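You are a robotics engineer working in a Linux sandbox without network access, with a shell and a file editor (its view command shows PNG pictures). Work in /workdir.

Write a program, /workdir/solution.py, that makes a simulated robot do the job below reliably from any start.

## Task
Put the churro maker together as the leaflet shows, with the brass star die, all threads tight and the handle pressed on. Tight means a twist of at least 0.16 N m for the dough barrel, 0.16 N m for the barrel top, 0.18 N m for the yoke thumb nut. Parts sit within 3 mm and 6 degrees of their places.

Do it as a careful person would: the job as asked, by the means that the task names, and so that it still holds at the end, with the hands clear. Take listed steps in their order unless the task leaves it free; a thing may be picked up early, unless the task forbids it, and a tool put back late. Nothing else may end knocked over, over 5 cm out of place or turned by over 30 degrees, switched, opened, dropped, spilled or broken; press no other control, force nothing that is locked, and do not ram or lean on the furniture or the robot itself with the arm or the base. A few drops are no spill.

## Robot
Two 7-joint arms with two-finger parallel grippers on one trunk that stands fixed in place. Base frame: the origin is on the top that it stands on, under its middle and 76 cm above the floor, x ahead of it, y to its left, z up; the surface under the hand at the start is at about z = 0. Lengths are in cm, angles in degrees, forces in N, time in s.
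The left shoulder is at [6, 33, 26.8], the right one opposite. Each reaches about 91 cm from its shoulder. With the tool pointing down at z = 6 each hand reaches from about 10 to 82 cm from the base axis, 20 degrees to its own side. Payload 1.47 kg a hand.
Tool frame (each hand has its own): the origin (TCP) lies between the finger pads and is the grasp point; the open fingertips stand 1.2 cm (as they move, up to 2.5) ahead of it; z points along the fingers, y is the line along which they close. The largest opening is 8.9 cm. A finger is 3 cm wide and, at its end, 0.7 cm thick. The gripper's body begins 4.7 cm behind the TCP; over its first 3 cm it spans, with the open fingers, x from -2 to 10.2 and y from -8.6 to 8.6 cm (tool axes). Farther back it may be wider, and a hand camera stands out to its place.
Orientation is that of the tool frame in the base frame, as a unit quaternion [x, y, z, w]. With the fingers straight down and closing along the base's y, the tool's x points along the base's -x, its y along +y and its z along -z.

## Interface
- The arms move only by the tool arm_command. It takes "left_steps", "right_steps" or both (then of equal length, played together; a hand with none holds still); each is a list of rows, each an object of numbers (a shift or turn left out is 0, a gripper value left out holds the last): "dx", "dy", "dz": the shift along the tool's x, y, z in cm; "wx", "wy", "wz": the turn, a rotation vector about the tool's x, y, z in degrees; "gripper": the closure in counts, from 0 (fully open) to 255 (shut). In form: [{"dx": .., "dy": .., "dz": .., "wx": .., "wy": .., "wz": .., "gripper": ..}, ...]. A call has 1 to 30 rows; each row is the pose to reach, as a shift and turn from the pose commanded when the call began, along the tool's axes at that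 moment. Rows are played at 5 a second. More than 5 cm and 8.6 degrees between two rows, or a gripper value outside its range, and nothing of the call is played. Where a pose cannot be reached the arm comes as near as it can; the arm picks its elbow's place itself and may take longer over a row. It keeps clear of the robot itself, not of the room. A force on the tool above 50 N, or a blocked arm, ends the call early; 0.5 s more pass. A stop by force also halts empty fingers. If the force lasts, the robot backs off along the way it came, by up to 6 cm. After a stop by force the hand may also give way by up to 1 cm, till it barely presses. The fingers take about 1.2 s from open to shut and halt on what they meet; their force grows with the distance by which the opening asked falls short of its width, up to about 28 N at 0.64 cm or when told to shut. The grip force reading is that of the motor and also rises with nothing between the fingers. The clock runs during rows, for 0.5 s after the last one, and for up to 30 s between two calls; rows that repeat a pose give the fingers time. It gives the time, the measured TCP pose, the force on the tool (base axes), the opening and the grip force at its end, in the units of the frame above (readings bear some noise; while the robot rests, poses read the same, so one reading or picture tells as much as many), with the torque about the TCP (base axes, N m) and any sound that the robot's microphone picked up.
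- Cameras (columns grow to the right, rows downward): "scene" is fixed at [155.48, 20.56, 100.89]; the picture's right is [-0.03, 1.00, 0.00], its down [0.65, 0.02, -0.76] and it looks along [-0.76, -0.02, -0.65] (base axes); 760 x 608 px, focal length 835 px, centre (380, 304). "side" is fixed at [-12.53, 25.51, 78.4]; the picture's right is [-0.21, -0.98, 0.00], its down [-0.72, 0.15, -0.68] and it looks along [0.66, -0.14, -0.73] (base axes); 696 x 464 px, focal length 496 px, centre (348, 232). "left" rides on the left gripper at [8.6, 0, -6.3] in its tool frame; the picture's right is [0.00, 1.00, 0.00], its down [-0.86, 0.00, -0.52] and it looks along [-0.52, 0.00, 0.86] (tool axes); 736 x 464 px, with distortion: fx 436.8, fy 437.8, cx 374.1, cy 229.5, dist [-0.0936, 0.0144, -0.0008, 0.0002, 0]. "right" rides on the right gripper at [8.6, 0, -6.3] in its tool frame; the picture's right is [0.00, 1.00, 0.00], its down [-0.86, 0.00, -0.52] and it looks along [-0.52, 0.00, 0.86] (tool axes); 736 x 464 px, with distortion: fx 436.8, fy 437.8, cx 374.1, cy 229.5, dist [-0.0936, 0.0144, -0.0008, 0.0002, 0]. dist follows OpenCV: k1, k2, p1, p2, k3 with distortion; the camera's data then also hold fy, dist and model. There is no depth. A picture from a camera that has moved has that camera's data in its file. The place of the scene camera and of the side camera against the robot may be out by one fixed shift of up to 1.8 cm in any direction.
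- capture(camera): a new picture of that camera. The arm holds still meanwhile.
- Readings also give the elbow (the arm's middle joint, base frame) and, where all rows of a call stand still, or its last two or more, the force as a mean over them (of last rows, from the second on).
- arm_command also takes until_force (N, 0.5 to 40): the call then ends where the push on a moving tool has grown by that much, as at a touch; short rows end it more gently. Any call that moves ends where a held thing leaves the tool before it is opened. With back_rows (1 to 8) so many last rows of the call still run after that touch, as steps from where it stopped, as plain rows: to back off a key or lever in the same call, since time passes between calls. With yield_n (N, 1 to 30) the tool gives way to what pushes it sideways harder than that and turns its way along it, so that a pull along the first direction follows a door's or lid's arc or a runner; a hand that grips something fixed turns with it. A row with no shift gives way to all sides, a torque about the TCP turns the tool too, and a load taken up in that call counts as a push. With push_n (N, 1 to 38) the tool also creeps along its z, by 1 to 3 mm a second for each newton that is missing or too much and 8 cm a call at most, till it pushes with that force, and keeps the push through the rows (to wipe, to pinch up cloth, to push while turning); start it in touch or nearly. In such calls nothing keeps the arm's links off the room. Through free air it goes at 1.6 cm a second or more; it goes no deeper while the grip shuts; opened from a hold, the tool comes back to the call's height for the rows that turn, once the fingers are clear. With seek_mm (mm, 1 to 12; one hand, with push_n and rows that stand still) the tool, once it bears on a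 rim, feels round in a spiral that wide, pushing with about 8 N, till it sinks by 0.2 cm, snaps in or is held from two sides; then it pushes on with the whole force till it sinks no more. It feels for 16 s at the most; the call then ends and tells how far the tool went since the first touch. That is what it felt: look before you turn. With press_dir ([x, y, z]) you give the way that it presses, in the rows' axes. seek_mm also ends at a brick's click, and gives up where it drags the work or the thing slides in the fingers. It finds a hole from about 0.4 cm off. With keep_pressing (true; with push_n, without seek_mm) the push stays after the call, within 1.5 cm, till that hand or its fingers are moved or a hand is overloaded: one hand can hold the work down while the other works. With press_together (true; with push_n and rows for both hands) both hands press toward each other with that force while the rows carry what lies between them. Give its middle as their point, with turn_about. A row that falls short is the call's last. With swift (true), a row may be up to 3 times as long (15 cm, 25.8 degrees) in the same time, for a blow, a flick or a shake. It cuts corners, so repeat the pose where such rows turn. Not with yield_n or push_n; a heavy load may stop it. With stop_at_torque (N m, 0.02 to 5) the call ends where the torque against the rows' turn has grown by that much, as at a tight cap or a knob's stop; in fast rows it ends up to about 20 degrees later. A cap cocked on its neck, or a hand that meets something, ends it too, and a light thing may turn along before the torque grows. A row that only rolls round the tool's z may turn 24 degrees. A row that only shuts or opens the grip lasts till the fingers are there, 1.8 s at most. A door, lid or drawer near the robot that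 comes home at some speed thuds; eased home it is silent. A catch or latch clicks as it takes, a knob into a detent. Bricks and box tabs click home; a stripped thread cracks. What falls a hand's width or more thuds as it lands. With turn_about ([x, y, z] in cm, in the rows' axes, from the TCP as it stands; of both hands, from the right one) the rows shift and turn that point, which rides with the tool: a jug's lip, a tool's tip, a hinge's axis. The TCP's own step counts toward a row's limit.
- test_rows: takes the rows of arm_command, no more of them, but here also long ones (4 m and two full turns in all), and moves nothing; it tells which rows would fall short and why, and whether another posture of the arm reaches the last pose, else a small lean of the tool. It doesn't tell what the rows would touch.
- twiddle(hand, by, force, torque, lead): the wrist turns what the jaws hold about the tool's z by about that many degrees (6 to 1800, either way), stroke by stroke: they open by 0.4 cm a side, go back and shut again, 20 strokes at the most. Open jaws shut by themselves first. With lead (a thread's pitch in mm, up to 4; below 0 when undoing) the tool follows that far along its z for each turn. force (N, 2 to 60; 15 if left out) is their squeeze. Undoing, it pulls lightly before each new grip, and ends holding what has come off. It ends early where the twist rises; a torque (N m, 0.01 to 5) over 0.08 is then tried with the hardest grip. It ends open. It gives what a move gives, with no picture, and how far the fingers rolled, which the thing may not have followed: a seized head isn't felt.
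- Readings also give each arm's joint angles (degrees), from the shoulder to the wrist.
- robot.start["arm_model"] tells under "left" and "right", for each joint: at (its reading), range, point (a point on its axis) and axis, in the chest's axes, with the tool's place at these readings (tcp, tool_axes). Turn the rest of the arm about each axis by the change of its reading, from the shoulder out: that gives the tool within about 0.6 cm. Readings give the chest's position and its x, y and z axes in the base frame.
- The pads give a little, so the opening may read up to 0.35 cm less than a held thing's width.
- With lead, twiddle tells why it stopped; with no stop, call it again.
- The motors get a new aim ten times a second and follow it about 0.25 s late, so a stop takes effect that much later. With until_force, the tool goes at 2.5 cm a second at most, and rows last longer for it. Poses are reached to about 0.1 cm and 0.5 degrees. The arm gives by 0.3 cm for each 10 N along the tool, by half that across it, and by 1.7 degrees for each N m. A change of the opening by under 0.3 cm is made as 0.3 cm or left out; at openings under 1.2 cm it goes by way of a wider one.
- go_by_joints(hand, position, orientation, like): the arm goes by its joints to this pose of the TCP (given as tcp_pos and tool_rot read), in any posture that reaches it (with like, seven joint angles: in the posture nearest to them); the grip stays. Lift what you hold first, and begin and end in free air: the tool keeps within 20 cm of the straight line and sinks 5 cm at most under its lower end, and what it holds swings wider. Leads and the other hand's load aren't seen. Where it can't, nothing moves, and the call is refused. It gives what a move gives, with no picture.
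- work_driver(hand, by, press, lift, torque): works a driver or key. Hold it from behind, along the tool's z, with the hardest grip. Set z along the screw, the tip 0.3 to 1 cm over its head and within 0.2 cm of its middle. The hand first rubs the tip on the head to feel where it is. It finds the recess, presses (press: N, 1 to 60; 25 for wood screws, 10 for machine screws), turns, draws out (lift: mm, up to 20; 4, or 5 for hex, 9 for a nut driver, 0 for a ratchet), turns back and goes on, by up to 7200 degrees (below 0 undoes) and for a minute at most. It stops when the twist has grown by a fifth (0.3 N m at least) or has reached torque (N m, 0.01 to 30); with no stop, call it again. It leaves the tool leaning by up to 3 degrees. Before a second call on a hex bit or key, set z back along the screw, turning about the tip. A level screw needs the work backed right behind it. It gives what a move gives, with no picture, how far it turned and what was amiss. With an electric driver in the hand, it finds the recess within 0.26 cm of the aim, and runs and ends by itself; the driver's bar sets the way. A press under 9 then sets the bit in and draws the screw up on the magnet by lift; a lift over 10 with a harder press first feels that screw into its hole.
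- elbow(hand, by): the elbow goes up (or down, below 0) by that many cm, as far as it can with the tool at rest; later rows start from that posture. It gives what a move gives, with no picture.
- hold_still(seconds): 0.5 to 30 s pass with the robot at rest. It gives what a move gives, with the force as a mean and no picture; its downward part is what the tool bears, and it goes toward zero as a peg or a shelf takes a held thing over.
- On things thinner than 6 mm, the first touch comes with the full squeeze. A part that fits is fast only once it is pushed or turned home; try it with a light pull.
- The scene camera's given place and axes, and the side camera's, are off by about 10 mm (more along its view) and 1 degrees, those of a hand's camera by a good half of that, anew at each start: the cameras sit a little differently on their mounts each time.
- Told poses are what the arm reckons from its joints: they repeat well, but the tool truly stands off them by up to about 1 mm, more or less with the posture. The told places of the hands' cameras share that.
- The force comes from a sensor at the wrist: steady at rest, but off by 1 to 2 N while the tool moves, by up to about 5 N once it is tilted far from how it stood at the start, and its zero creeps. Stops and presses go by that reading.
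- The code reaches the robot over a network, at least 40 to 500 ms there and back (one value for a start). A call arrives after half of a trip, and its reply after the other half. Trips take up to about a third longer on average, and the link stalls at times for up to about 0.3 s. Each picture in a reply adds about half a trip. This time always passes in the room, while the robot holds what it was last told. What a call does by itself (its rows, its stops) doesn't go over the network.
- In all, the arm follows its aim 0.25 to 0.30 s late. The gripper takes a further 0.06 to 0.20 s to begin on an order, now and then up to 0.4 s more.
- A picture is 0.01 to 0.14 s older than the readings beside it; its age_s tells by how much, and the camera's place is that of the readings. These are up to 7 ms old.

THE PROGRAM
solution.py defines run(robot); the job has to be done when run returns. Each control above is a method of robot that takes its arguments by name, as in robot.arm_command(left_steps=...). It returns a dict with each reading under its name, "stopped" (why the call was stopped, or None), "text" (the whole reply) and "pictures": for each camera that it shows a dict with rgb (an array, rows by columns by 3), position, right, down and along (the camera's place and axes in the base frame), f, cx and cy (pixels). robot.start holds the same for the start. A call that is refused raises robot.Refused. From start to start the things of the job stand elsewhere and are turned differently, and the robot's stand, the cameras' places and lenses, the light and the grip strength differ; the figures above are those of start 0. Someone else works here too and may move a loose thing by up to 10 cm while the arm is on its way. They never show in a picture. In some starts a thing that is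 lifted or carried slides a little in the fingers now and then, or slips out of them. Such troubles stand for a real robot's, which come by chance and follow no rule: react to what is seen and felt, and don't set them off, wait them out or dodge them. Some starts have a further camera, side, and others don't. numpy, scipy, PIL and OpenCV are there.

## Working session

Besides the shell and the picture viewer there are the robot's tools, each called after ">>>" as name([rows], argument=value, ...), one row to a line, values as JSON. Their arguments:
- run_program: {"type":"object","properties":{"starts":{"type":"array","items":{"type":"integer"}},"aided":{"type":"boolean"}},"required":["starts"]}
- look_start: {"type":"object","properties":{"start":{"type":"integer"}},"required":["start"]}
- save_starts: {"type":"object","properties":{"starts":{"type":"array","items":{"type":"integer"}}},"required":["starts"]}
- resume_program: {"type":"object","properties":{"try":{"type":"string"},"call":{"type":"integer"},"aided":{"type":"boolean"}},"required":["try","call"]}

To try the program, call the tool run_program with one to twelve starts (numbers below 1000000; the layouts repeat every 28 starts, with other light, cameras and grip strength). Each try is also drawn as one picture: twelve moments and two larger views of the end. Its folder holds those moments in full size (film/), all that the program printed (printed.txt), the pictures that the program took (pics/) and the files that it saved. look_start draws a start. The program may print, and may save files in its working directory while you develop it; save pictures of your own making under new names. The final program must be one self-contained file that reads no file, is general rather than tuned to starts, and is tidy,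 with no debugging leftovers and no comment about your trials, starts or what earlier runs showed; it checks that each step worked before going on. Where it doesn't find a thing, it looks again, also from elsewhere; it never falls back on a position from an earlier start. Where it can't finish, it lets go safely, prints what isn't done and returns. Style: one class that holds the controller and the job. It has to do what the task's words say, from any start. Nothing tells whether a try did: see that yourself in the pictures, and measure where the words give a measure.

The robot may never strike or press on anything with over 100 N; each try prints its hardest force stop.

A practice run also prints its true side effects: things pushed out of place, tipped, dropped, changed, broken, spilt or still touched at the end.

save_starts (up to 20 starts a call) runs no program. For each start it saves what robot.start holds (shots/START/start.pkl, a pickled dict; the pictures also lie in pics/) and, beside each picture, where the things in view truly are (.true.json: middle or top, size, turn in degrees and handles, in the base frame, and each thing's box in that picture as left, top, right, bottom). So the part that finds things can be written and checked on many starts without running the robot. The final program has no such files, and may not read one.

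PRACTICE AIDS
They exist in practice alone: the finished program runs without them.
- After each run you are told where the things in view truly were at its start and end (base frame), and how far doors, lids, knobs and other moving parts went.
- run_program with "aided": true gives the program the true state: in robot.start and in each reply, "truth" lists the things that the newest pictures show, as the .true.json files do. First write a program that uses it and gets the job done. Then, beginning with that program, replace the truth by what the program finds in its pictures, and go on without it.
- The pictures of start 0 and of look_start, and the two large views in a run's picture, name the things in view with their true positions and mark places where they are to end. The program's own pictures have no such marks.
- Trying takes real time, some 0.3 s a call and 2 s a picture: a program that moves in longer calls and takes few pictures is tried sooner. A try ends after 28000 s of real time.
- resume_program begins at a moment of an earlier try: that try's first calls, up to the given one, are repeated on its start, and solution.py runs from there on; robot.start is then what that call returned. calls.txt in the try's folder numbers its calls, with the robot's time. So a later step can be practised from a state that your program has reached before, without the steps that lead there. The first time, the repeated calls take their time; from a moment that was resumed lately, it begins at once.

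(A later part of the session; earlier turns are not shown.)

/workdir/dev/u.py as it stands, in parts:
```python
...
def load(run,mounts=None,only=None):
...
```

```bash
cd /workdir && wc -l src/* && cat src/g_survey.py
```

```text
  212 src/a_geometry.py
  125 src/b_things.py
  192 src/c_robot.py
  243 src/d_vision.py
  115 src/e_find.py
  251 src/f_motion.py
  242 src/g_survey.py
  466 src/h_carry.py
 1846 total

    # ------------------------------------------------------------ finding the things

    def add_thing(self, name, pose, lost=False):
        self.things.append(Record(kind=KINDS[name], pose=pose, lost=lost, fitted=False, fast=False, offers=0,
                                  misses=[], troubles=dict.fromkeys(HANDS, 0)))
        return self.things[-1]

    def named(self, name):
        return [thing for thing in self.things if thing.kind.name == name]

    def circle(self, point, away):
        """Views of a point from about that far away, with the hand rolled to three sides."""
        facing = shift(point) @ turn(heading(point - self.arm.point[0]) * Z)
        rolls = np.array([-115, 0, 115]) * (1 if self.reading("joint angles")[6] * self.arm.side < 0 else -1)
        choices = np.array(list(product((0, 4, 9, 16, 24), (0, 15, 30, 45, -15, -30), (0, -30, 30))))
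        views = []
        for roll in rolls:
            tools = np.array([facing @ turn(-lean * Y) @ shift((away + more) * Z) @ POINT_DOWN @ turn((roll + off) * Z)
                              for more, lean, off in choices])
            costs = self.ease_of(tools, 1.5)[1] + abs(choices) @ [0.06, 0.02, 0.005]
            if self.travel_to_any(tools, costs) is not None:
                views.append(self.look())
        return views

    def scout(self, points, most):
        """Looks at points on the table from above till each has been seen from two places."""
        middle = points.mean(0)
        offsets = np.linspace(-0.7, 0.7, 5) * max(norm(points - middle).max(), 16)
        tools = np.array([shift([middle[0] + x, middle[1] + y, 32]) @ turn(a * Z) @ turn(-lean * Y) @ POINT_DOWN
                          for x, y, a, lean in product(offsets, offsets, range(0, 360, 40), (10, 28))])
        joints, costs = self.ease_of(tools, 2)
        eyes = (tools @ CAMERA)[:, :3, 3]
        x, y, depth = apply(inverse(tools @ CAMERA), points).transpose(2, 0, 1)
        steep = unit(eyes[:, None] - points)[..., 2]
        worth = (abs(x) < 0.75 * depth) * (y > -0.46 * depth) * (y < 0.22 * depth) * ramp(steep, 0.5, 0.85)
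        views, wanted = [], np.full(len(points), 2.0)
        while len(views) < most and (len(views) < 3 or wanted.mean() > 0.25):
            gain = np.minimum(worth, wanted) @ (1 + wanted)
            best = self.travel_to_any(tools, 0.2 * (costs + self.effort(joints)) - gain / (gain.max() + 1))
            if best is None:
                break
            views.append(self.look())
            wanted = np.maximum(wanted - worth[best], 0)
            costs[norm(eyes - eyes[best]) < 9] = np.inf
        return views

    def calibrate(self):
        """Finds how the hand's camera truly sits, by rolling it about the line of sight to the stand."""
        mount = self.mounts[self.hand] = np.eye(4)
        for away in (30, 36):
            views, poses, screens = [], [], self.solids(self.stand)
            for view in self.circle(self.stand.pose[:3, 3], away):
                found = search(self.stand.kind, [view], self.stand.pose[:3, 3], 14, tries=2, blur=1.5)
                guesses = [(pose, LEVEL) for _, pose in found + [scan(STAND, self.stand.pose, view, 3)]]
                sureness, pose = best_fit(STAND, guesses, [view], screens)
                if sureness > 0.3:
                    views.append(view)
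                    poses.append(pose)
            if len(views) > 1:
                self.move(self.stand, fit_mount(mount, views, poses, screens))
            if len(views) > 2 and score(STAND, self.stand.pose, views, self.solids(self.stand), doubt=0.1) > LIKELY:
                return views
        del self.mounts[self.hand]
        raise RuntimeError("the stand isn't found")

    def calibrate_closely(self, views, away=14):
        """Adds nearer views of the stand, which tell a shift of the camera from a turn."""
        views += self.circle(self.stand.pose[:3, 3], away)
        self.move(self.stand, refine(STAND, self.stand.pose, views, LEVEL, (12, 8, 5, 3, 2, 2, 2),
                                     self.solids(self.stand), self.mounts[self.hand]))

    def find_stand(self, overviews):
        """Goes to see each place where the fixed cameras may show the stand, and corrects their places."""
        self.stand = self.add_thing("stand", np.eye(4))
        fits = [(*fit, view) for view in overviews
                for fit in search(self.stand.kind, [view], 45 * X, 70, tries=5, blur=1.5)]
        for _, self.stand.pose, _ in sorted(fits, key=lambda fit: -fit[0]):
            with suppress(*self.mishaps):
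                views = self.calibrate()
                for _, pose, view in fits:
                    if norm((self.stand.pose - pose)[:3, 3]) < self.stand.kind.size:
                        view.told = shift((self.stand.pose - pose)[:3, 3]) @ view.told
                return views
        raise RuntimeError("the stand isn't found")

    def find_leaflet(self, overviews, views):
        """Finds the leaflet, standing or fallen, so that the arms can keep clear of it."""
        kind, both, fits = KINDS["leaflet"], overviews + views, []
        for turns, group in product((kind.usual, kind.unusual), [[view] for view in overviews] + [views]):
            found = search(kind, group, self.stand.pose[:3, 3], 65, self.solids(), turns, 10, blur=2)
            for (_, pose), some in product(found[:3], (both, views)):
                pose = refine(LEAFLET, pose, some, LEVEL, (25, 18, 12, 8, 5, 12, 8, 5, 3, 3, 2))
                scores = (score(LEAFLET, pose, overviews, blur=3, doubt=0.1), score(LEAFLET_PLAN, pose, both, blur=3),
                          score(LEAFLET, pose, views, blur=1.5, doubt=0.1))
                fits.append((np.mean(scores), pose))
        sureness, pose = max(fits, key=lambda fit: fit[0], default=(0, None))
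        if sureness > LIKELY:
            forwards = [(shift(by * pose[:3, 2] * FLAT) @ pose, LEVEL) for by in (0, 1, 2)]    # off its printed lines
            self.add_thing("leaflet", best_fit(LEAFLET, forwards, views)[1])
            self.unseen_height = BOARD_TOP + PLUNGER.height
            if overlaps(YOKE, self.stand.pose @ shift(STAND.height * Z), [(kind.hull, pose)]):
                raise LookupError("the leaflet lies over the stand")
        return sureness > LIKELY

    def find_holders(self, views):
        for board, (solid, place, covers), *signs in product(self.named("board"), HOLDERS, (-1, 1), (-1, 1)):
            pose = board.pose @ shift([*np.multiply(place, signs), BOARD_TOP])
            covered = any(norm((thing.pose - pose)[:2, 3]) < 0.8 for thing in self.things if thing.kind.name in covers)
            chosen = best_views(views, pose[:3, 3], solid.radius, 4)
            if covered or best_fit(solid, [(pose, [0.1, 0.1, 0.03, 0.1, 0.1, 0.1])], chosen, self.solids())[0] > SURE:
                self.fixtures.append((solid, pose))

    def survey(self):
        """Finds the stand, the leaflet, the boards and all parts."""
        for self.hand in HANDS:
            self.glide(shift(max(36 - self.tool[2, 3], 0) * Z) @ self.tool, 3.0)
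        for self.hand in HANDS[::-1]:
            self.park()
        overviews = [make_view(self.robot.capture(camera=camera)["pictures"][camera])
                     for camera in self.robot.start["pictures"] if camera not in HANDS]
        views = self.find_stand(overviews)
        middle = self.stand.pose[:3, 3]
        for span in (42, 65):
            views += self.scout(disc(middle, span, 6), 3)
            if self.find_leaflet(overviews, views):
                break
        for _, pose in search(KINDS["board"], views + overviews, middle, 50, tries=6, wanted=2, blur=1.5)[:2]:
            around = np.array(list(product(np.linspace(-16, 16, 7), np.linspace(-23, 23, 9), [1])))
            views += self.scout(apply(pose, around), 4)
        self.calibrate_closely(views, 21)
        for sureness, pose in search(KINDS["board"], views, middle, 50, tries=6, wanted=2)[:2]:
            if sureness > LIKELY:
                self.add_thing("board", pose)
        for name in list(KINDS)[3:]:
            count = max(sum(step.name == name for step in STEPS), 1)
            found = search(KINDS[name], views, middle, 58, self.solids(), wanted=count)
            for sureness, pose in (found + [(0, self.stand.pose)] * count)[:count]:
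                self.add_thing(name, pose, lost=sureness < 0.25)
        self.find_holders(views)
        self.unseen_height = 0.0
        for thing in self.things:
            if thing.lost:
                self.seek(thing, 60)
        self.calibrate_closely(views[:3] + views[-3:])

    def move(self, thing, pose):
        """Notes a thing's new pose; the stand, whose two ends look alike, takes along what is on it."""
        if thing is self.stand:
            pose = pose @ turn(180 * (pose[:, 0] @ thing.pose[:, 0] < 0) * Z)
            for rider in [other for other in self.things if other is not thing and self.is_on_stand(other)]:
                rider.pose = pose @ inverse(thing.pose) @ rider.pose
        thing.pose, thing.lost = pose, False

    def is_on_stand(self, thing):
        return (abs(inverse(self.stand.pose) @ thing.pose)[:2, 3] < [9, 6.5]).all() and not thing.lost

    def is_in_sight(self, thing, views):
        """Whether enough of a thing would show in these views to tell where it is."""
        return sum(trace(thing.kind.solid, thing.pose, view, self.solids(thing)).share for view in views) > 0.3

    def refit_stand(self, views):
        """Corrects the stand's pose by the views, if they show it about where it was."""
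        poses = [self.stand.pose] + [scan(STAND, self.stand.pose, view, 3)[1] for view in views[-2:]]
        sureness, pose = best_fit(STAND, [(pose, [0.3, 0.3, 0.01, 0.03, 0.03, 2]) for pose in poses], views,
                                  self.solids(self.stand))
        if sureness > LIKELY:
            self.move(self.stand, shift(pose[:3, 3] * FLAT) @ turn(heading(pose[:, 0]) * Z))
        return sureness > LIKELY

    def search_near(self, thing, views, span, tries):
        """The best fit of a thing around where it was last: on the table, or on any level of the stand."""
        kind, middle, screens = thing.kind, apply(thing.pose, thing.kind.spot), self.solids(thing)
        turns = kind.usual + kind.unusual
        found = search(kind, views, middle, span, screens, turns, tries)
        if thing is not self.stand and norm((thing.pose - self.stand.pose)[:2, 3]) < span + 5:
            for floor in {round(apply(thing.pose, kind.solid.cloud)[:, 2].min(), 1), *STAND_FLOORS}:
                if all(sureness < SURE for sureness, _ in found):
                    raised = Record(**{**vars(kind), "floors": [floor]})
                    found += search(raised, views, self.stand.pose[:3, 3], 11, screens, turns, 2)
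        return max(found, key=lambda fit: fit[0], default=(0, thing.pose))

    def seek(self, thing, span):
        """Looks for a lost thing within span of where it was last."""
        self.unseen_height = 2 * thing.kind.solid.radius
        try:
            self.glide(shift(max(self.unseen_height + 4 - self.tool[2, 3], 0) * Z) @ self.tool)
            views = self.scout(disc(thing.pose[:3, 3], span, span / 6), span // 5)
        finally:
            self.unseen_height = 0.0
        sureness, pose = self.search_near(thing, views, span, span // 2)
        if sureness > 0.25:
            self.move(thing, pose)

    def inspect(self, thing):
        """Measures a thing's pose from close by, and tells how sure it is that the thing is there."""
        solid = thing.kind.solid
        centre = apply(thing.pose, solid.centre)
        top = apply(thing.pose, solid.cloud)[:, 2].max()
        views = self.circle(centre * FLAT + max(top - 3, centre[2]) * Z, 9 + min(solid.radius, 5))
        if norm((thing.pose - self.stand.pose)[:2, 3]) < 10:
            self.refit_stand(views)
        screens = self.solids(thing)
        guesses = [(pose, thing.kind.slack) for pose in (thing.pose, self.search_near(thing, views, 11, 3)[1])]
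        sureness, pose = best_fit(solid, guesses, views, screens)
        if tilt_of(pose) < 10:
            guesses = [(levelled(pose, solid.centre), [1, 1, 0.3, 0.01, 0.01, 5]), (pose, thing.kind.slack)]
            sureness, pose = best_fit(solid, guesses, views, screens)
        thing.lost = sureness < LIKELY
        if not thing.lost:
            self.move(thing, pose)
            self.check_neighbours(thing, views)
        return sureness

    def check_neighbours(self, thing, views):
        """Follows loose things close by that no longer lie where they were."""
        for other in self.things:
            near = norm((other.pose - thing.pose)[:2, 3]) < 22
            if near and other is not thing and other.kind.slack is LOOSE and not other.fitted:
                if best_fit(other.kind.solid, [(other.pose, LEVEL)], views, self.solids(other))[0] < LIKELY:
                    sureness, pose = self.search_near(other, views, 11, 1)
                    if sureness > 0.4:
                        self.move(other, pose)

    def locate(self, thing):
        """Finds a thing's exact pose; unless it is where it was or plainly seen, it searches ever more widely."""
        if not self.held:
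            self.set_opening(FULL_OPENING)
        last, was_lost = thing.pose, thing.lost
        sureness, pose = self.inspect(thing), thing.pose
        moved = was_lost or norm(apply(pose - last, thing.kind.solid.centre)) > 1.5
        for span in (16, 35, 60):
            if sureness > (SURE if moved else LIKELY):
                break
            self.move(thing, last)
            thing.lost = moved = True
            self.seek(thing, span)
            if not thing.lost:
                sureness, pose = max((sureness, pose), (self.inspect(thing), thing.pose), key=lambda fit: fit[0])
        if sureness < LIKELY:
            raise LookupError(f"the {thing.kind.name} isn't found")
        self.move(thing, pose)
```

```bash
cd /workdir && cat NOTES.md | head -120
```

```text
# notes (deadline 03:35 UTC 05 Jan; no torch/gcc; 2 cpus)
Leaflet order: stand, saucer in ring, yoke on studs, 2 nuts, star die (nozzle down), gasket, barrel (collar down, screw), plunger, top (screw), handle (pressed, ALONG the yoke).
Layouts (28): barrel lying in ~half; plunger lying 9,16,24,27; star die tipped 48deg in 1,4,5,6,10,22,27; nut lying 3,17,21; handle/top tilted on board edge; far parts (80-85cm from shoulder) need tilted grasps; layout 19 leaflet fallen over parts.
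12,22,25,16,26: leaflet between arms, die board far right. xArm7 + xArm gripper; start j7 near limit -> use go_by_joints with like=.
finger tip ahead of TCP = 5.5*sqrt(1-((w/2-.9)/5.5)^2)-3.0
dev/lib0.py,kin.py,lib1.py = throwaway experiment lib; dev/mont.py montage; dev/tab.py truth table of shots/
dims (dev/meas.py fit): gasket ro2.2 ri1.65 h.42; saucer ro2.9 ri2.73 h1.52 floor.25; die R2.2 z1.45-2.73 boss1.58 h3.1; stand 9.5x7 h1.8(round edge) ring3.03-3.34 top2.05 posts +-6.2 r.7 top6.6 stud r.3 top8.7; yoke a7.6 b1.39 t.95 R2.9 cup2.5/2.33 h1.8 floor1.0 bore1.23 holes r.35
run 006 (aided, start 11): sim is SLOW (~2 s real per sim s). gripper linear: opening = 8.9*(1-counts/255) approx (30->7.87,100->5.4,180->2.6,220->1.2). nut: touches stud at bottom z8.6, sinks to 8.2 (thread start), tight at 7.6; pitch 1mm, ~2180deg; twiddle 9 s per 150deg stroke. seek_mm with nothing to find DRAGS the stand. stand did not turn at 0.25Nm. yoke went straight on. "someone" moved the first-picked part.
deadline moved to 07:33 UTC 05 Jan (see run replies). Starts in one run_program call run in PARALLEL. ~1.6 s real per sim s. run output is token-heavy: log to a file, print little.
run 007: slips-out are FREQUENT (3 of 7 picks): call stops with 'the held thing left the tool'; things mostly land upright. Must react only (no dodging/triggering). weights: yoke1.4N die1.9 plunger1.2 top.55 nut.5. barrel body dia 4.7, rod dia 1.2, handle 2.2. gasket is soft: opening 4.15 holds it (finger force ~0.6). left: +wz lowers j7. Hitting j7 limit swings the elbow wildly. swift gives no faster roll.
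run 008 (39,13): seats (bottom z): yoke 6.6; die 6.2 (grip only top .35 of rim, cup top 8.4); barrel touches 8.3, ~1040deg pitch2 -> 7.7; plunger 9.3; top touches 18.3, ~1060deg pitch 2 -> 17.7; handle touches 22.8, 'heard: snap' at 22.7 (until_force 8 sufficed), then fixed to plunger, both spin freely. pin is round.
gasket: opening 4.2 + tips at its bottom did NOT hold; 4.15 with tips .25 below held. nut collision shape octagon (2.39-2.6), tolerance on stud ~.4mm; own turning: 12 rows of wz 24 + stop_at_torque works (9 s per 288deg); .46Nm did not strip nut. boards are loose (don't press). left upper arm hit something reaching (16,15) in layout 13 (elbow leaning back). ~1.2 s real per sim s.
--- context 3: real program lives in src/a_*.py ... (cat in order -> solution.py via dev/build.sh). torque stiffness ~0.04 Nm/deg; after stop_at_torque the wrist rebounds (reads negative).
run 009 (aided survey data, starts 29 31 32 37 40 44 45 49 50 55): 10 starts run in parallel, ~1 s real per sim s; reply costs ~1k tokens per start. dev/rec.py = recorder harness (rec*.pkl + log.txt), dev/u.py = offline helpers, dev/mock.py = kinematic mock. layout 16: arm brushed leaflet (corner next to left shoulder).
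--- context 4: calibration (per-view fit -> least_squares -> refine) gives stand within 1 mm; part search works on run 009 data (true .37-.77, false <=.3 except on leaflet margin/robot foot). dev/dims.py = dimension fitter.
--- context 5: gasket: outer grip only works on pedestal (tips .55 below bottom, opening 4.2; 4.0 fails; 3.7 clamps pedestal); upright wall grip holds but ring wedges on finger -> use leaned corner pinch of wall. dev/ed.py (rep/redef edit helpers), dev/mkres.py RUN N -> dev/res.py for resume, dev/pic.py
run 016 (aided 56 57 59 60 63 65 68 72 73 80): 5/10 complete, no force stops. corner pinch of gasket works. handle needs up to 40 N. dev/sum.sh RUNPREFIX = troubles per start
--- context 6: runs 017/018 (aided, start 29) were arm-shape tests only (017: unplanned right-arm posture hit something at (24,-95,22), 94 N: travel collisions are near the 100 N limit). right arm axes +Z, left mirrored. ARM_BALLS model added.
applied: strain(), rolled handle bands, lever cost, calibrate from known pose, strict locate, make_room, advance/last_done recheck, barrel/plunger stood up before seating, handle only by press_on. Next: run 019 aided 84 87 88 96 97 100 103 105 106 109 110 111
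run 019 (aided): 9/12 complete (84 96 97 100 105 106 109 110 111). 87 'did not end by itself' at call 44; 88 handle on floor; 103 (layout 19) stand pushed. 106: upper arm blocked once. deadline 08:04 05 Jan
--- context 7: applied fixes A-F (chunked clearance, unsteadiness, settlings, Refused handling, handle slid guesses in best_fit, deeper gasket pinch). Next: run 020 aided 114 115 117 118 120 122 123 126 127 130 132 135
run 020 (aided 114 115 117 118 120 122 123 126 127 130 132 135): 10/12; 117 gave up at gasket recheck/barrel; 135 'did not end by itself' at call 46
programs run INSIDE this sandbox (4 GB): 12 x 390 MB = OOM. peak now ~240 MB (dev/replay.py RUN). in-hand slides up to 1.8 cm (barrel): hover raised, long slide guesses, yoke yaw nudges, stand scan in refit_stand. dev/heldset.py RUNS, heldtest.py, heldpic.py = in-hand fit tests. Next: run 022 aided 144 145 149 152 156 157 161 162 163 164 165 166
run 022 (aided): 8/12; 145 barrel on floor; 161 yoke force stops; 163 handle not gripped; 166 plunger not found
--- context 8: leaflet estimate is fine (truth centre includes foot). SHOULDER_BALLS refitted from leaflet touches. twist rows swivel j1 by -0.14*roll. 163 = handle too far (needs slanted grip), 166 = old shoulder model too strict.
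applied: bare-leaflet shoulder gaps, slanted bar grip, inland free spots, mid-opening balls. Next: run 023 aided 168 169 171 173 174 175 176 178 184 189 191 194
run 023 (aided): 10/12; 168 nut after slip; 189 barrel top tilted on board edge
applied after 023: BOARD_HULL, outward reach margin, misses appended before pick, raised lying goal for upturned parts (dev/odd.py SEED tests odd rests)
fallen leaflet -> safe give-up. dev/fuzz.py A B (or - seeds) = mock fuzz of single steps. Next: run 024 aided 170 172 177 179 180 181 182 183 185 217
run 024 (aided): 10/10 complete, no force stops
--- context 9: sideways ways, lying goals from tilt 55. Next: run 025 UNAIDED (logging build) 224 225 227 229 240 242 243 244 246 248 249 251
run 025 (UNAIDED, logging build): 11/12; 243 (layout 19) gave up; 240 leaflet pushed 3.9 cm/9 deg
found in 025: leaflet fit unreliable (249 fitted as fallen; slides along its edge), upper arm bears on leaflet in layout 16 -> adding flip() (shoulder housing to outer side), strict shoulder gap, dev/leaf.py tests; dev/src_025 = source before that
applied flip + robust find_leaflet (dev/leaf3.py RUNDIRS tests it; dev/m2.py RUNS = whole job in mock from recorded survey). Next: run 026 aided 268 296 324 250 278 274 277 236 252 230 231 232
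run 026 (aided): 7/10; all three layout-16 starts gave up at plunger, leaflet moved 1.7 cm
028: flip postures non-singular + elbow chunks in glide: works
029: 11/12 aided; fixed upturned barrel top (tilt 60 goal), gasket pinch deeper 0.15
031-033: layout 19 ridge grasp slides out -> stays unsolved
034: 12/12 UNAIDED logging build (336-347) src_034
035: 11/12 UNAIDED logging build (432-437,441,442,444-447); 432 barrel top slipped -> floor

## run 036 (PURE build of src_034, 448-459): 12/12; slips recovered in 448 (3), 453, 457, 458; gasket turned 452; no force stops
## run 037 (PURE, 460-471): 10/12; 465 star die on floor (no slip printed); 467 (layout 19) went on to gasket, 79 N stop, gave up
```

```bash
cd /workdir && cat runs/037_start465/pics/218_left.json; python3 - <<'E'
import json,glob,numpy as np,os
t={int(l.split()[0]):l.split()[1] for l in open('runs/037_start465/calls.txt')}
P=np.array([33.8,-13.7,2.5])
for f in sorted(glob.glob('runs/037_start465/pics/*.json')):
    d=json.load(open(f)); n=int(os.path.basename(f)[:3])
    if n<150: continue
    p=np.array(d['position']); v=P-p
    z=v@d['along']; u=d['cx']+d['f']*(v@d['right'])/z; w=d['cy']+d['f']*(v@d['down'])/z
    print(os.path.basename(f),t.get(n),p.round(1),'die px',round(u),round(w),'vis' if z>0 and 0<u<736 and 0<w<464 else '')
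E
```

```text
{"position": [39.23, 3.82, 25.77], "right": [-0.557, 0.8305, -0.0034], "down": [0.7092, 0.4778, 0.5186], "along": [0.4323, 0.2863, -0.855], "f": 436.8, "cx": 374.1, "cy": 229.5, "fy": 437.8, "dist": [-0.0936, 0.0144, -0.0008, 0.0002, 0], "model": "radial", "age_s": 0.05}150_left.json 257.4 [45.   0.  19.5] die px 962 -1256 
152_left.json 262.6 [51.   0.  20.6] die px 1311 -1274 
154_left.json 267.4 [44.9  0.  19.5] die px 958 -1261 
162_left.json 284.2 [39.3  3.8 26.4] die px -5 -593 
164_left.json 289.8 [53.8  4.1 26.4] die px 826 132 
166_left.json 295.1 [47.5 17.2 26.4] die px 252 407 vis
168_left.json 300.1 [41.5 15.6 23.4] die px 6 315 vis
218_left.json 418.8 [39.2  3.8 25.8] die px -25 -617 
220_left.json 423.0 [53.7  4.  25.7] die px 837 132 
223_left.json 436.7 [47.5 17.1 25.7] die px 254 413 vis
227_left.json 442.7 [65.8 54.3 16.6] die px -1204 871 
230_left.json 448.0 [78.9 49.2 19.9] die px 1062 902 
232_left.json 454.1 [69.  39.1 16.7] die px -1 1018 
235_left.json 459.2 [79.3 51.5 17. ] die px 704 1093 
243_left.json 474.4 [59.2 24.3 14.1] die px 3742 -1646 
251_left.json 491.6 [51.9 22.6 18.3] die px 446 2739 
254_left.json 496.5 [64.6 29.6 18.2] die px 1072 478 
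258_left.json 499.9 [52.9 38.2 18.3] die px -87 566 
262_left.json 508.2 [63.3 17.   8.9] die px -1838 852 
271_left.json 526.0 [35.1  1.7 16.6] die px 258 2044 
278_left.json 541.7 [37.8 12.8 19.2] die px 451 446 vis
281_left.json 550.4 [41.  -1.3 19.2] die px 855 -174 
283_left.json 555.3 [26.8  1.7 19.1] die px -122 2 
285_left.json 560.1 [37.4 13.  16.4] die px 435 495 
292_left.json 576.7 [62.  22.2 19.6] die px 387 572 
295_left.json 582.4 [57.  25.2 20.6] die px 453 555 
297_left.json 587.3 [62.1 22.4 19.7] die px 388 572 
304_left.json 603.0 [55.7 24.3 26.3] die px 84 430 vis
306_left.json 605.1 [64.6 12.9 26.3] die px 869 305 
308_left.json 607.4 [50.5  9.6 26.3] die px 60 -2580 
311_left.json 611.9 [50.2 21.4 23.4] die px -312 200 
356_left.json 683.1 [50.6  9.5 25.7] die px 38 -2770 
358_left.json 685.5 [64.7 12.9 25.7] die px 875 310 
361_left.json 690.2 [55.7 24.3 25.7] die px 81 438 vis
364_left.json 702.3 [38.8 -6.8 20.5] die px 369 184 vis
366_left.json 707.0 [ 38.2 -21.3  20.5] die px 373 192 vis
368_left.json 712.2 [ 25.4 -14.6  20.6] die px 377 183 vis
371_left.json 720.9 [ 35.1 -26.6  39.8] die px 363 215 vis
373_left.json None [ 45.1 -18.5  39.7] die px 414 202 vis
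375_left.json None [45.2 -9.1 39.7] die px 332 201 vis
378_left.json None [ 38.5 -13.8  41.6] die px 373 258 vis
380_left.json None [ 35.2 -33.2  39.7] die px 352 278 vis
383_left.json None [34.8  3.1 41.6] die px 396 386 vis
385_left.json None [27.2 -6.3 39.7] die px 393 -87 
387_left.json None [ 46.9 -30.6  41.7] die px 482 412 vis
389_left.json None [ 63.1 -13.8  41.6] die px 373 519 
392_left.json None [ 59.6 -13.8  41.6] die px 372 483 
394_left.json None [ 34.7 -39.3  41.6] die px 335 480 
396_left.json None [29.5  5.8 41.6] die px 154 177 vis
398_left.json None [ 8.5  9.  41.6] die px 241 542 
400_left.json None [56.4 35.5 39.7] die px 264 518 
402_left.json None [ 39.5 -18.4  39.8] die px 373 154 vis
404_left.json None [59.5  7.1 41.6] die px 600 482 
407_left.json None [80.5  7.2 41.7] die px 592 692 
409_left.json None [ 29.4 -15.2  41.6] die px 375 257 vis
411_left.json None [18.6 12.  39.7] die px 728 123 vis
413_left.json None [39.5  2.5 39.7] die px 588 -28 
415_left.json None [35.3 -6.5 39.8] die px 373 151 vis
```

```bash
cd /workdir && cat src/f_motion.py
```

```text
# ---------------------------------------------------------------- the controller and the job

HANDS = ("left", "right")
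PARKED = {"left": 0, "right": -60}    # where an idle arm faces
TABLE = make_solid(boxes=[box((-200, 200), (-200, 200), (-50, 0), DARK)], step=50)
POLE = make_solid([tube(0, 5.5, 0, 8, DARK), tube(0, 2.5, 8, 100, DARK, -1)],
                  [box((-12, 8), (-4, 4), (8, 13), DARK)], step=5)
ARM_FOOT = make_solid([tube(0, 6.5, 0, 1.5, WHITE), tube(0, 5.0, 1.5, 19, WHITE)], step=5)
IDLE_ARM = make_solid([tube(0, 10, 19, 40, WHITE)],
                      [box((-12, 6), (-17, 17), (21, 45), WHITE), box((-18, 42), (-9, 9), (38, 85), WHITE)], step=10)
UNSEEN_HEIGHT = 26.0    # nothing on the table stands taller than the leaflet
LIFT = 2.5
PRESS = 40    # N, for the handle
ATTEMPTS = 14
# Where to feel for a seat, as shifts between the fingers (x) and across them (y), where it is less sure.
PROBES = np.array(sorted(disc(0 * Z, 0.2, 0.06), key=lambda probe: norm(probe * [1.7, 1, 0]))[:17])


class ChurroAssembler:
    def __init__(self, robot):
        self.robot = robot
        self.mishaps = RuntimeError, robot.Refused    # those after which it tries again
        self.state = robot.start
        chest = np.array(robot.start["chest position"])
        self.arms = {hand: make_arm(robot.start["arm_model"][hand], chest) for hand in HANDS}
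        self.mounts = {}
        self.hand = "left"
        self.things = []
        self.fixtures = [(POLE, np.eye(4))] + [(ARM_FOOT, shift(arm.point[0] * FLAT)) for arm in self.arms.values()]
        self.stand = None
        self.held = None
        self.last_done = None
        self.way_back = None
        self.sounds = []
        self.unseen_height = UNSEEN_HEIGHT

    # ------------------------------------------------------------ readings and plain moves

    @property
    def other_hand(self):
        return HANDS[self.hand == HANDS[0]]

    @property
    def arm(self):
        return self.arms[self.hand]

    @property
    def tool(self):
        pose = shift(self.reading("tcp_pos"))
        pose[:3, :3] = Rotation.from_quat(self.reading("tool_rot")).as_matrix()
        return pose

    def reading(self, name):
        return np.array(self.state[f"{self.hand}_{name}"], float)

    def command(self, control, **arguments):
        """Calls a control and tells why it stopped early, if it did."""
        self.state = getattr(self.robot, control)(**arguments)
        stopped = self.state["stopped"] or ""
        self.sounds += [line for line in self.state["text"].splitlines() if "heard" in line]
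        if self.held and ("left the tool" in stopped or self.reading("opening") < self.held.opening - 0.35):
            self.note_slip()
        return stopped

    def note_slip(self):
        held, thing = self.held, self.held.thing
        thing.pose = fallen(thing.kind.solid, self.tool @ held.pose, self.obstacles())
        thing.lost, self.held = True, None
        raise RuntimeError(f"the {thing.kind.name} slipped out of the fingers")

    def play(self, rows, **options):
        return self.command("arm_command", **{f"{self.hand}_steps": rows}, **options)

    def glide(self, target, step=2.0, opening=None, **options):
        """Moves the tool along a straight line, step cm to the row."""
        most = 3 if self.arm.flipped else 30
        while True:
            if self.arm.flipped:    # rows then let the elbow sink
                self.command("elbow", hand=self.hand, by=3)
            change = inverse(self.tool) @ target
            values = np.r_[change[:3, 3], turn_of(change)]
            count = int(max(norm(values[:3]) / step, norm(values[3:]) / 7)) + 1
            rows = [make_row(values * (i + 1) / count, opening) for i in range(count)]
            stopped = self.play(rows[:most], **options)
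            if stopped or count <= most:
                return stopped

    def set_opening(self, opening):
        self.play([make_row(opening=opening)])

    def look(self):
        """A view from the working hand's camera, once that has come to rest."""
        expected = (self.tool @ CAMERA)[:3, 3]
        for _ in range(3):
            picture = self.robot.capture(camera=self.hand)["pictures"][self.hand]
            if norm(picture["position"] - expected) < 0.3:
                break
            self.command("hold_still", seconds=0.5)
            expected = np.array(picture["position"])
        fingers = [(finger_solid(self.reading("opening")), self.tool)]
        if self.held:
            fingers.append((self.held.thing.kind.solid, self.tool @ self.held.pose))
        return make_view(picture, self.mounts.get(self.hand), fingers)

    # ------------------------------------------------------------ ways that keep clear

    def obstacles(self, without=None):
        parked = shift(self.arms[self.other_hand].point[0] * FLAT) @ turn(PARKED[self.other_hand] * Z)
        return [(TABLE, shift(self.unseen_height * Z)), (IDLE_ARM, parked)] + self.solids(without)

    def solids(self, without=None):
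        """The things that rest somewhere known, as (solid, pose) pairs."""
        return self.fixtures + [(thing.kind.hull, thing.pose) for thing in self.things
                                if not (thing is without or thing.lost or self.held and thing is self.held.thing)]

    def gaps(self, joints):
        """The room left around the arm, its hand and what that holds, in each of these postures."""
        riders = [gripper_balls(round(float(self.reading("opening")), 1))]
        if self.held:
            riders.append(np.insert(apply(self.held.pose, self.held.thing.kind.solid.filling), 3, 0.2, axis=1))
        gaps = clearance(*body_balls(self.arm, joints, riders), self.obstacles())
        return np.minimum(gaps, self.shoulder_gaps(joints) + 1)

    def shoulder_gaps(self, joints):
        """The room between the shoulder's housing and the leaflet, the one thing that stands so tall."""
        sheets = [(LEAFLET, leaflet.pose) for leaflet in self.named("leaflet")]
        return clearance(*link_balls(self.arm, joints, SHOULDER_BALLS), sheets)

    def strain(self, joints):
        """A cost for awkward postures, and for those that bring the shoulder's housing near the leaflet."""
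        gaps = self.shoulder_gaps(joints)
        return np.where(gaps < 0.5, np.inf, awkwardness(joints) + 5 * ramp(gaps, 1.7, 0.5))

    def ease_of(self, tools, room):
        """Postures for tool poses, and a cost for each that is endless where it can't be taken."""
        joints, usable = solve(self.arm, tools)
        usable[usable] = self.gaps(joints[usable]) > room
        return joints, np.where(usable, self.strain(joints), np.inf)

    def raised(self, tool, heights):
        """Postures above a tool pose, drawn in toward the shoulder or out from it where they must be."""
        inward = unit((self.arm.point[0] - tool[:3, 3]) * FLAT)
        draws = (0, 2, -2, 5, -5, 9, -9, 14)
        poses = [shift(max(z - tool[2, 3], 0) * Z + draw * inward) @ tool for z, draw in product(heights, draws)]
        joints, reached = solve(self.arm, np.array(poses))
        return [each[ok][0] if ok.any() else None
                for each, ok in zip(joints.reshape(len(heights), -1, 7), reached.reshape(len(heights), -1))]

    def ways(self, ends):
        """Chains of postures between two tool poses: straight, ever higher, first out sideways, or turning aside."""
        yield []
        heights = np.arange(ends[:, 2, 3].min() + 3, 46, 3.5)
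        ups, downs = (self.raised(end, heights) for end in ends)
        for up, down in zip(ups, downs):
            yield from ([up], [down], [up, down])
        for a in range(0, 360, 45):
            out, *rises = self.raised(shift(apply(turn(a * Z), 6 * X)) @ ends[0], [0, *heights[::2]])
            yield from ([out, rise, down] for rise, down in zip(rises, downs[::2]))
        middle = ends[:, :3, 3].mean(0)
        for hub in sorted(disc(middle, 24, 8), key=lambda point: norm(point - middle)):
            for z, up, down in list(zip(heights, ups, downs))[::2]:
                turning, reached = solve(self.arm, np.array([shift(hub + z * Z - end[:3, 3]) @ end for end in ends]))
                if reached.all():
                    yield [up, *turning, down]

    def way_to(self, goal):
        """The first chain of postures to goal that keeps well clear of everything, or else the clearest."""
        start = self.reading("joint angles")
        ends = forward(self.arm, np.array([start, goal]))[0]
        end_gaps = self.gaps(np.array([start, goal]))
        best, most, enough = None, 0.6, 2.7 if self.held else 1.7
        for way in (via + [goal] for via in self.ways(ends) if all(posture is not None for posture in via)):
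            if most > enough or best and len(way) > 3 >= len(best):
                break
            joints = np.vstack([np.linspace(a, b, int((abs(b - a) / JOINT_STEP).max()) + 2)
                                for a, b in zip([start] + way, way)])
            places = forward(self.arm, joints)[0][:, None, :3, 3]
            gaps = self.gaps(joints)
            excused = (end_gaps - 0.15 + 0.1 * norm(places - ends[:, :3, 3])).min(1)    # the ends may be tight
            room = gaps[gaps < excused].min(initial=np.inf)
            if room > most:
                best, most = way, room
        if best is None:
            raise RuntimeError("there is no clear way")
        return best

    def swing(self, goal, splits=2):
        start = self.reading("joint angles")
        if abs(goal - start).max() < 0.5:
            return
        tool = forward(self.arm, goal[None])[0][0]
        try:
            stopped = self.command("go_by_joints", hand=self.hand, position=tool[:3, 3].tolist(), like=goal.tolist(),
                                   orientation=Rotation.from_matrix(tool[:3, :3]).as_quat().tolist())
        except self.robot.Refused:
            if not splits:
                raise
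            self.swing((start + goal) / 2, splits - 1)
            return self.swing(goal, splits - 1)
        if stopped:
            raise RuntimeError(f"a move was stopped: {stopped}")

    def travel(self, target):
        joints, reached = solve(self.arm, target[None])
        if not reached[0]:
            raise RuntimeError("a pose is out of reach")
        for posture in self.way_to(joints[0]):
            self.swing(posture)

    def travel_to_any(self, tools, costs):
        """Goes to the cheapest of these tool poses to which a way is clear; tells which that was."""
        for index in np.argsort(costs)[:min(np.isfinite(costs).sum(), 6)]:
            try:
                way = self.way_to(solve(self.arm, tools[[index]])[0][0])
            except RuntimeError:
                continue
            with suppress(self.robot.Refused):
                for posture in way:
                    self.swing(posture)
                return index
        return None

    def effort(self, joints):
        """A cost for the way to each posture."""
        return (abs(joints - self.reading("joint angles")) / JOINT_STEP).max(1) / 60

    def park(self):
        """Takes the working hand up and aside."""
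        self.flip(False)
        facing = turn(PARKED[self.hand] * Z)
        roll = turn(np.clip(self.reading("joint angles")[6], -140, 140) * self.arm.side * Z)
        self.travel(shift(self.arm.point[0] * FLAT) @ facing @ shift([30, 0, 40]) @ POINT_DOWN @ roll)

    def flip(self, flipped):
        """Turns the shoulder's housing to the outer or inner side, behind the upper arm as that stands upright."""
        if flipped != self.arm.flipped:
            first, last = ([-20, -15, 20, 70 if outer else 100, 0, 95, self.reading("joint angles")[6]] + outer * FLIP
                           for outer in (not flipped, flipped))
            for posture in self.way_to(first) + [last]:
                self.swing(posture)
            self.arm.flipped = flipped

    def use_hand(self, hand, flipped=False):
        if hand != self.hand:
            self.park()
            self.hand = hand
        if hand not in self.mounts:
            self.calibrate_closely(self.calibrate())
        self.flip(flipped)
```

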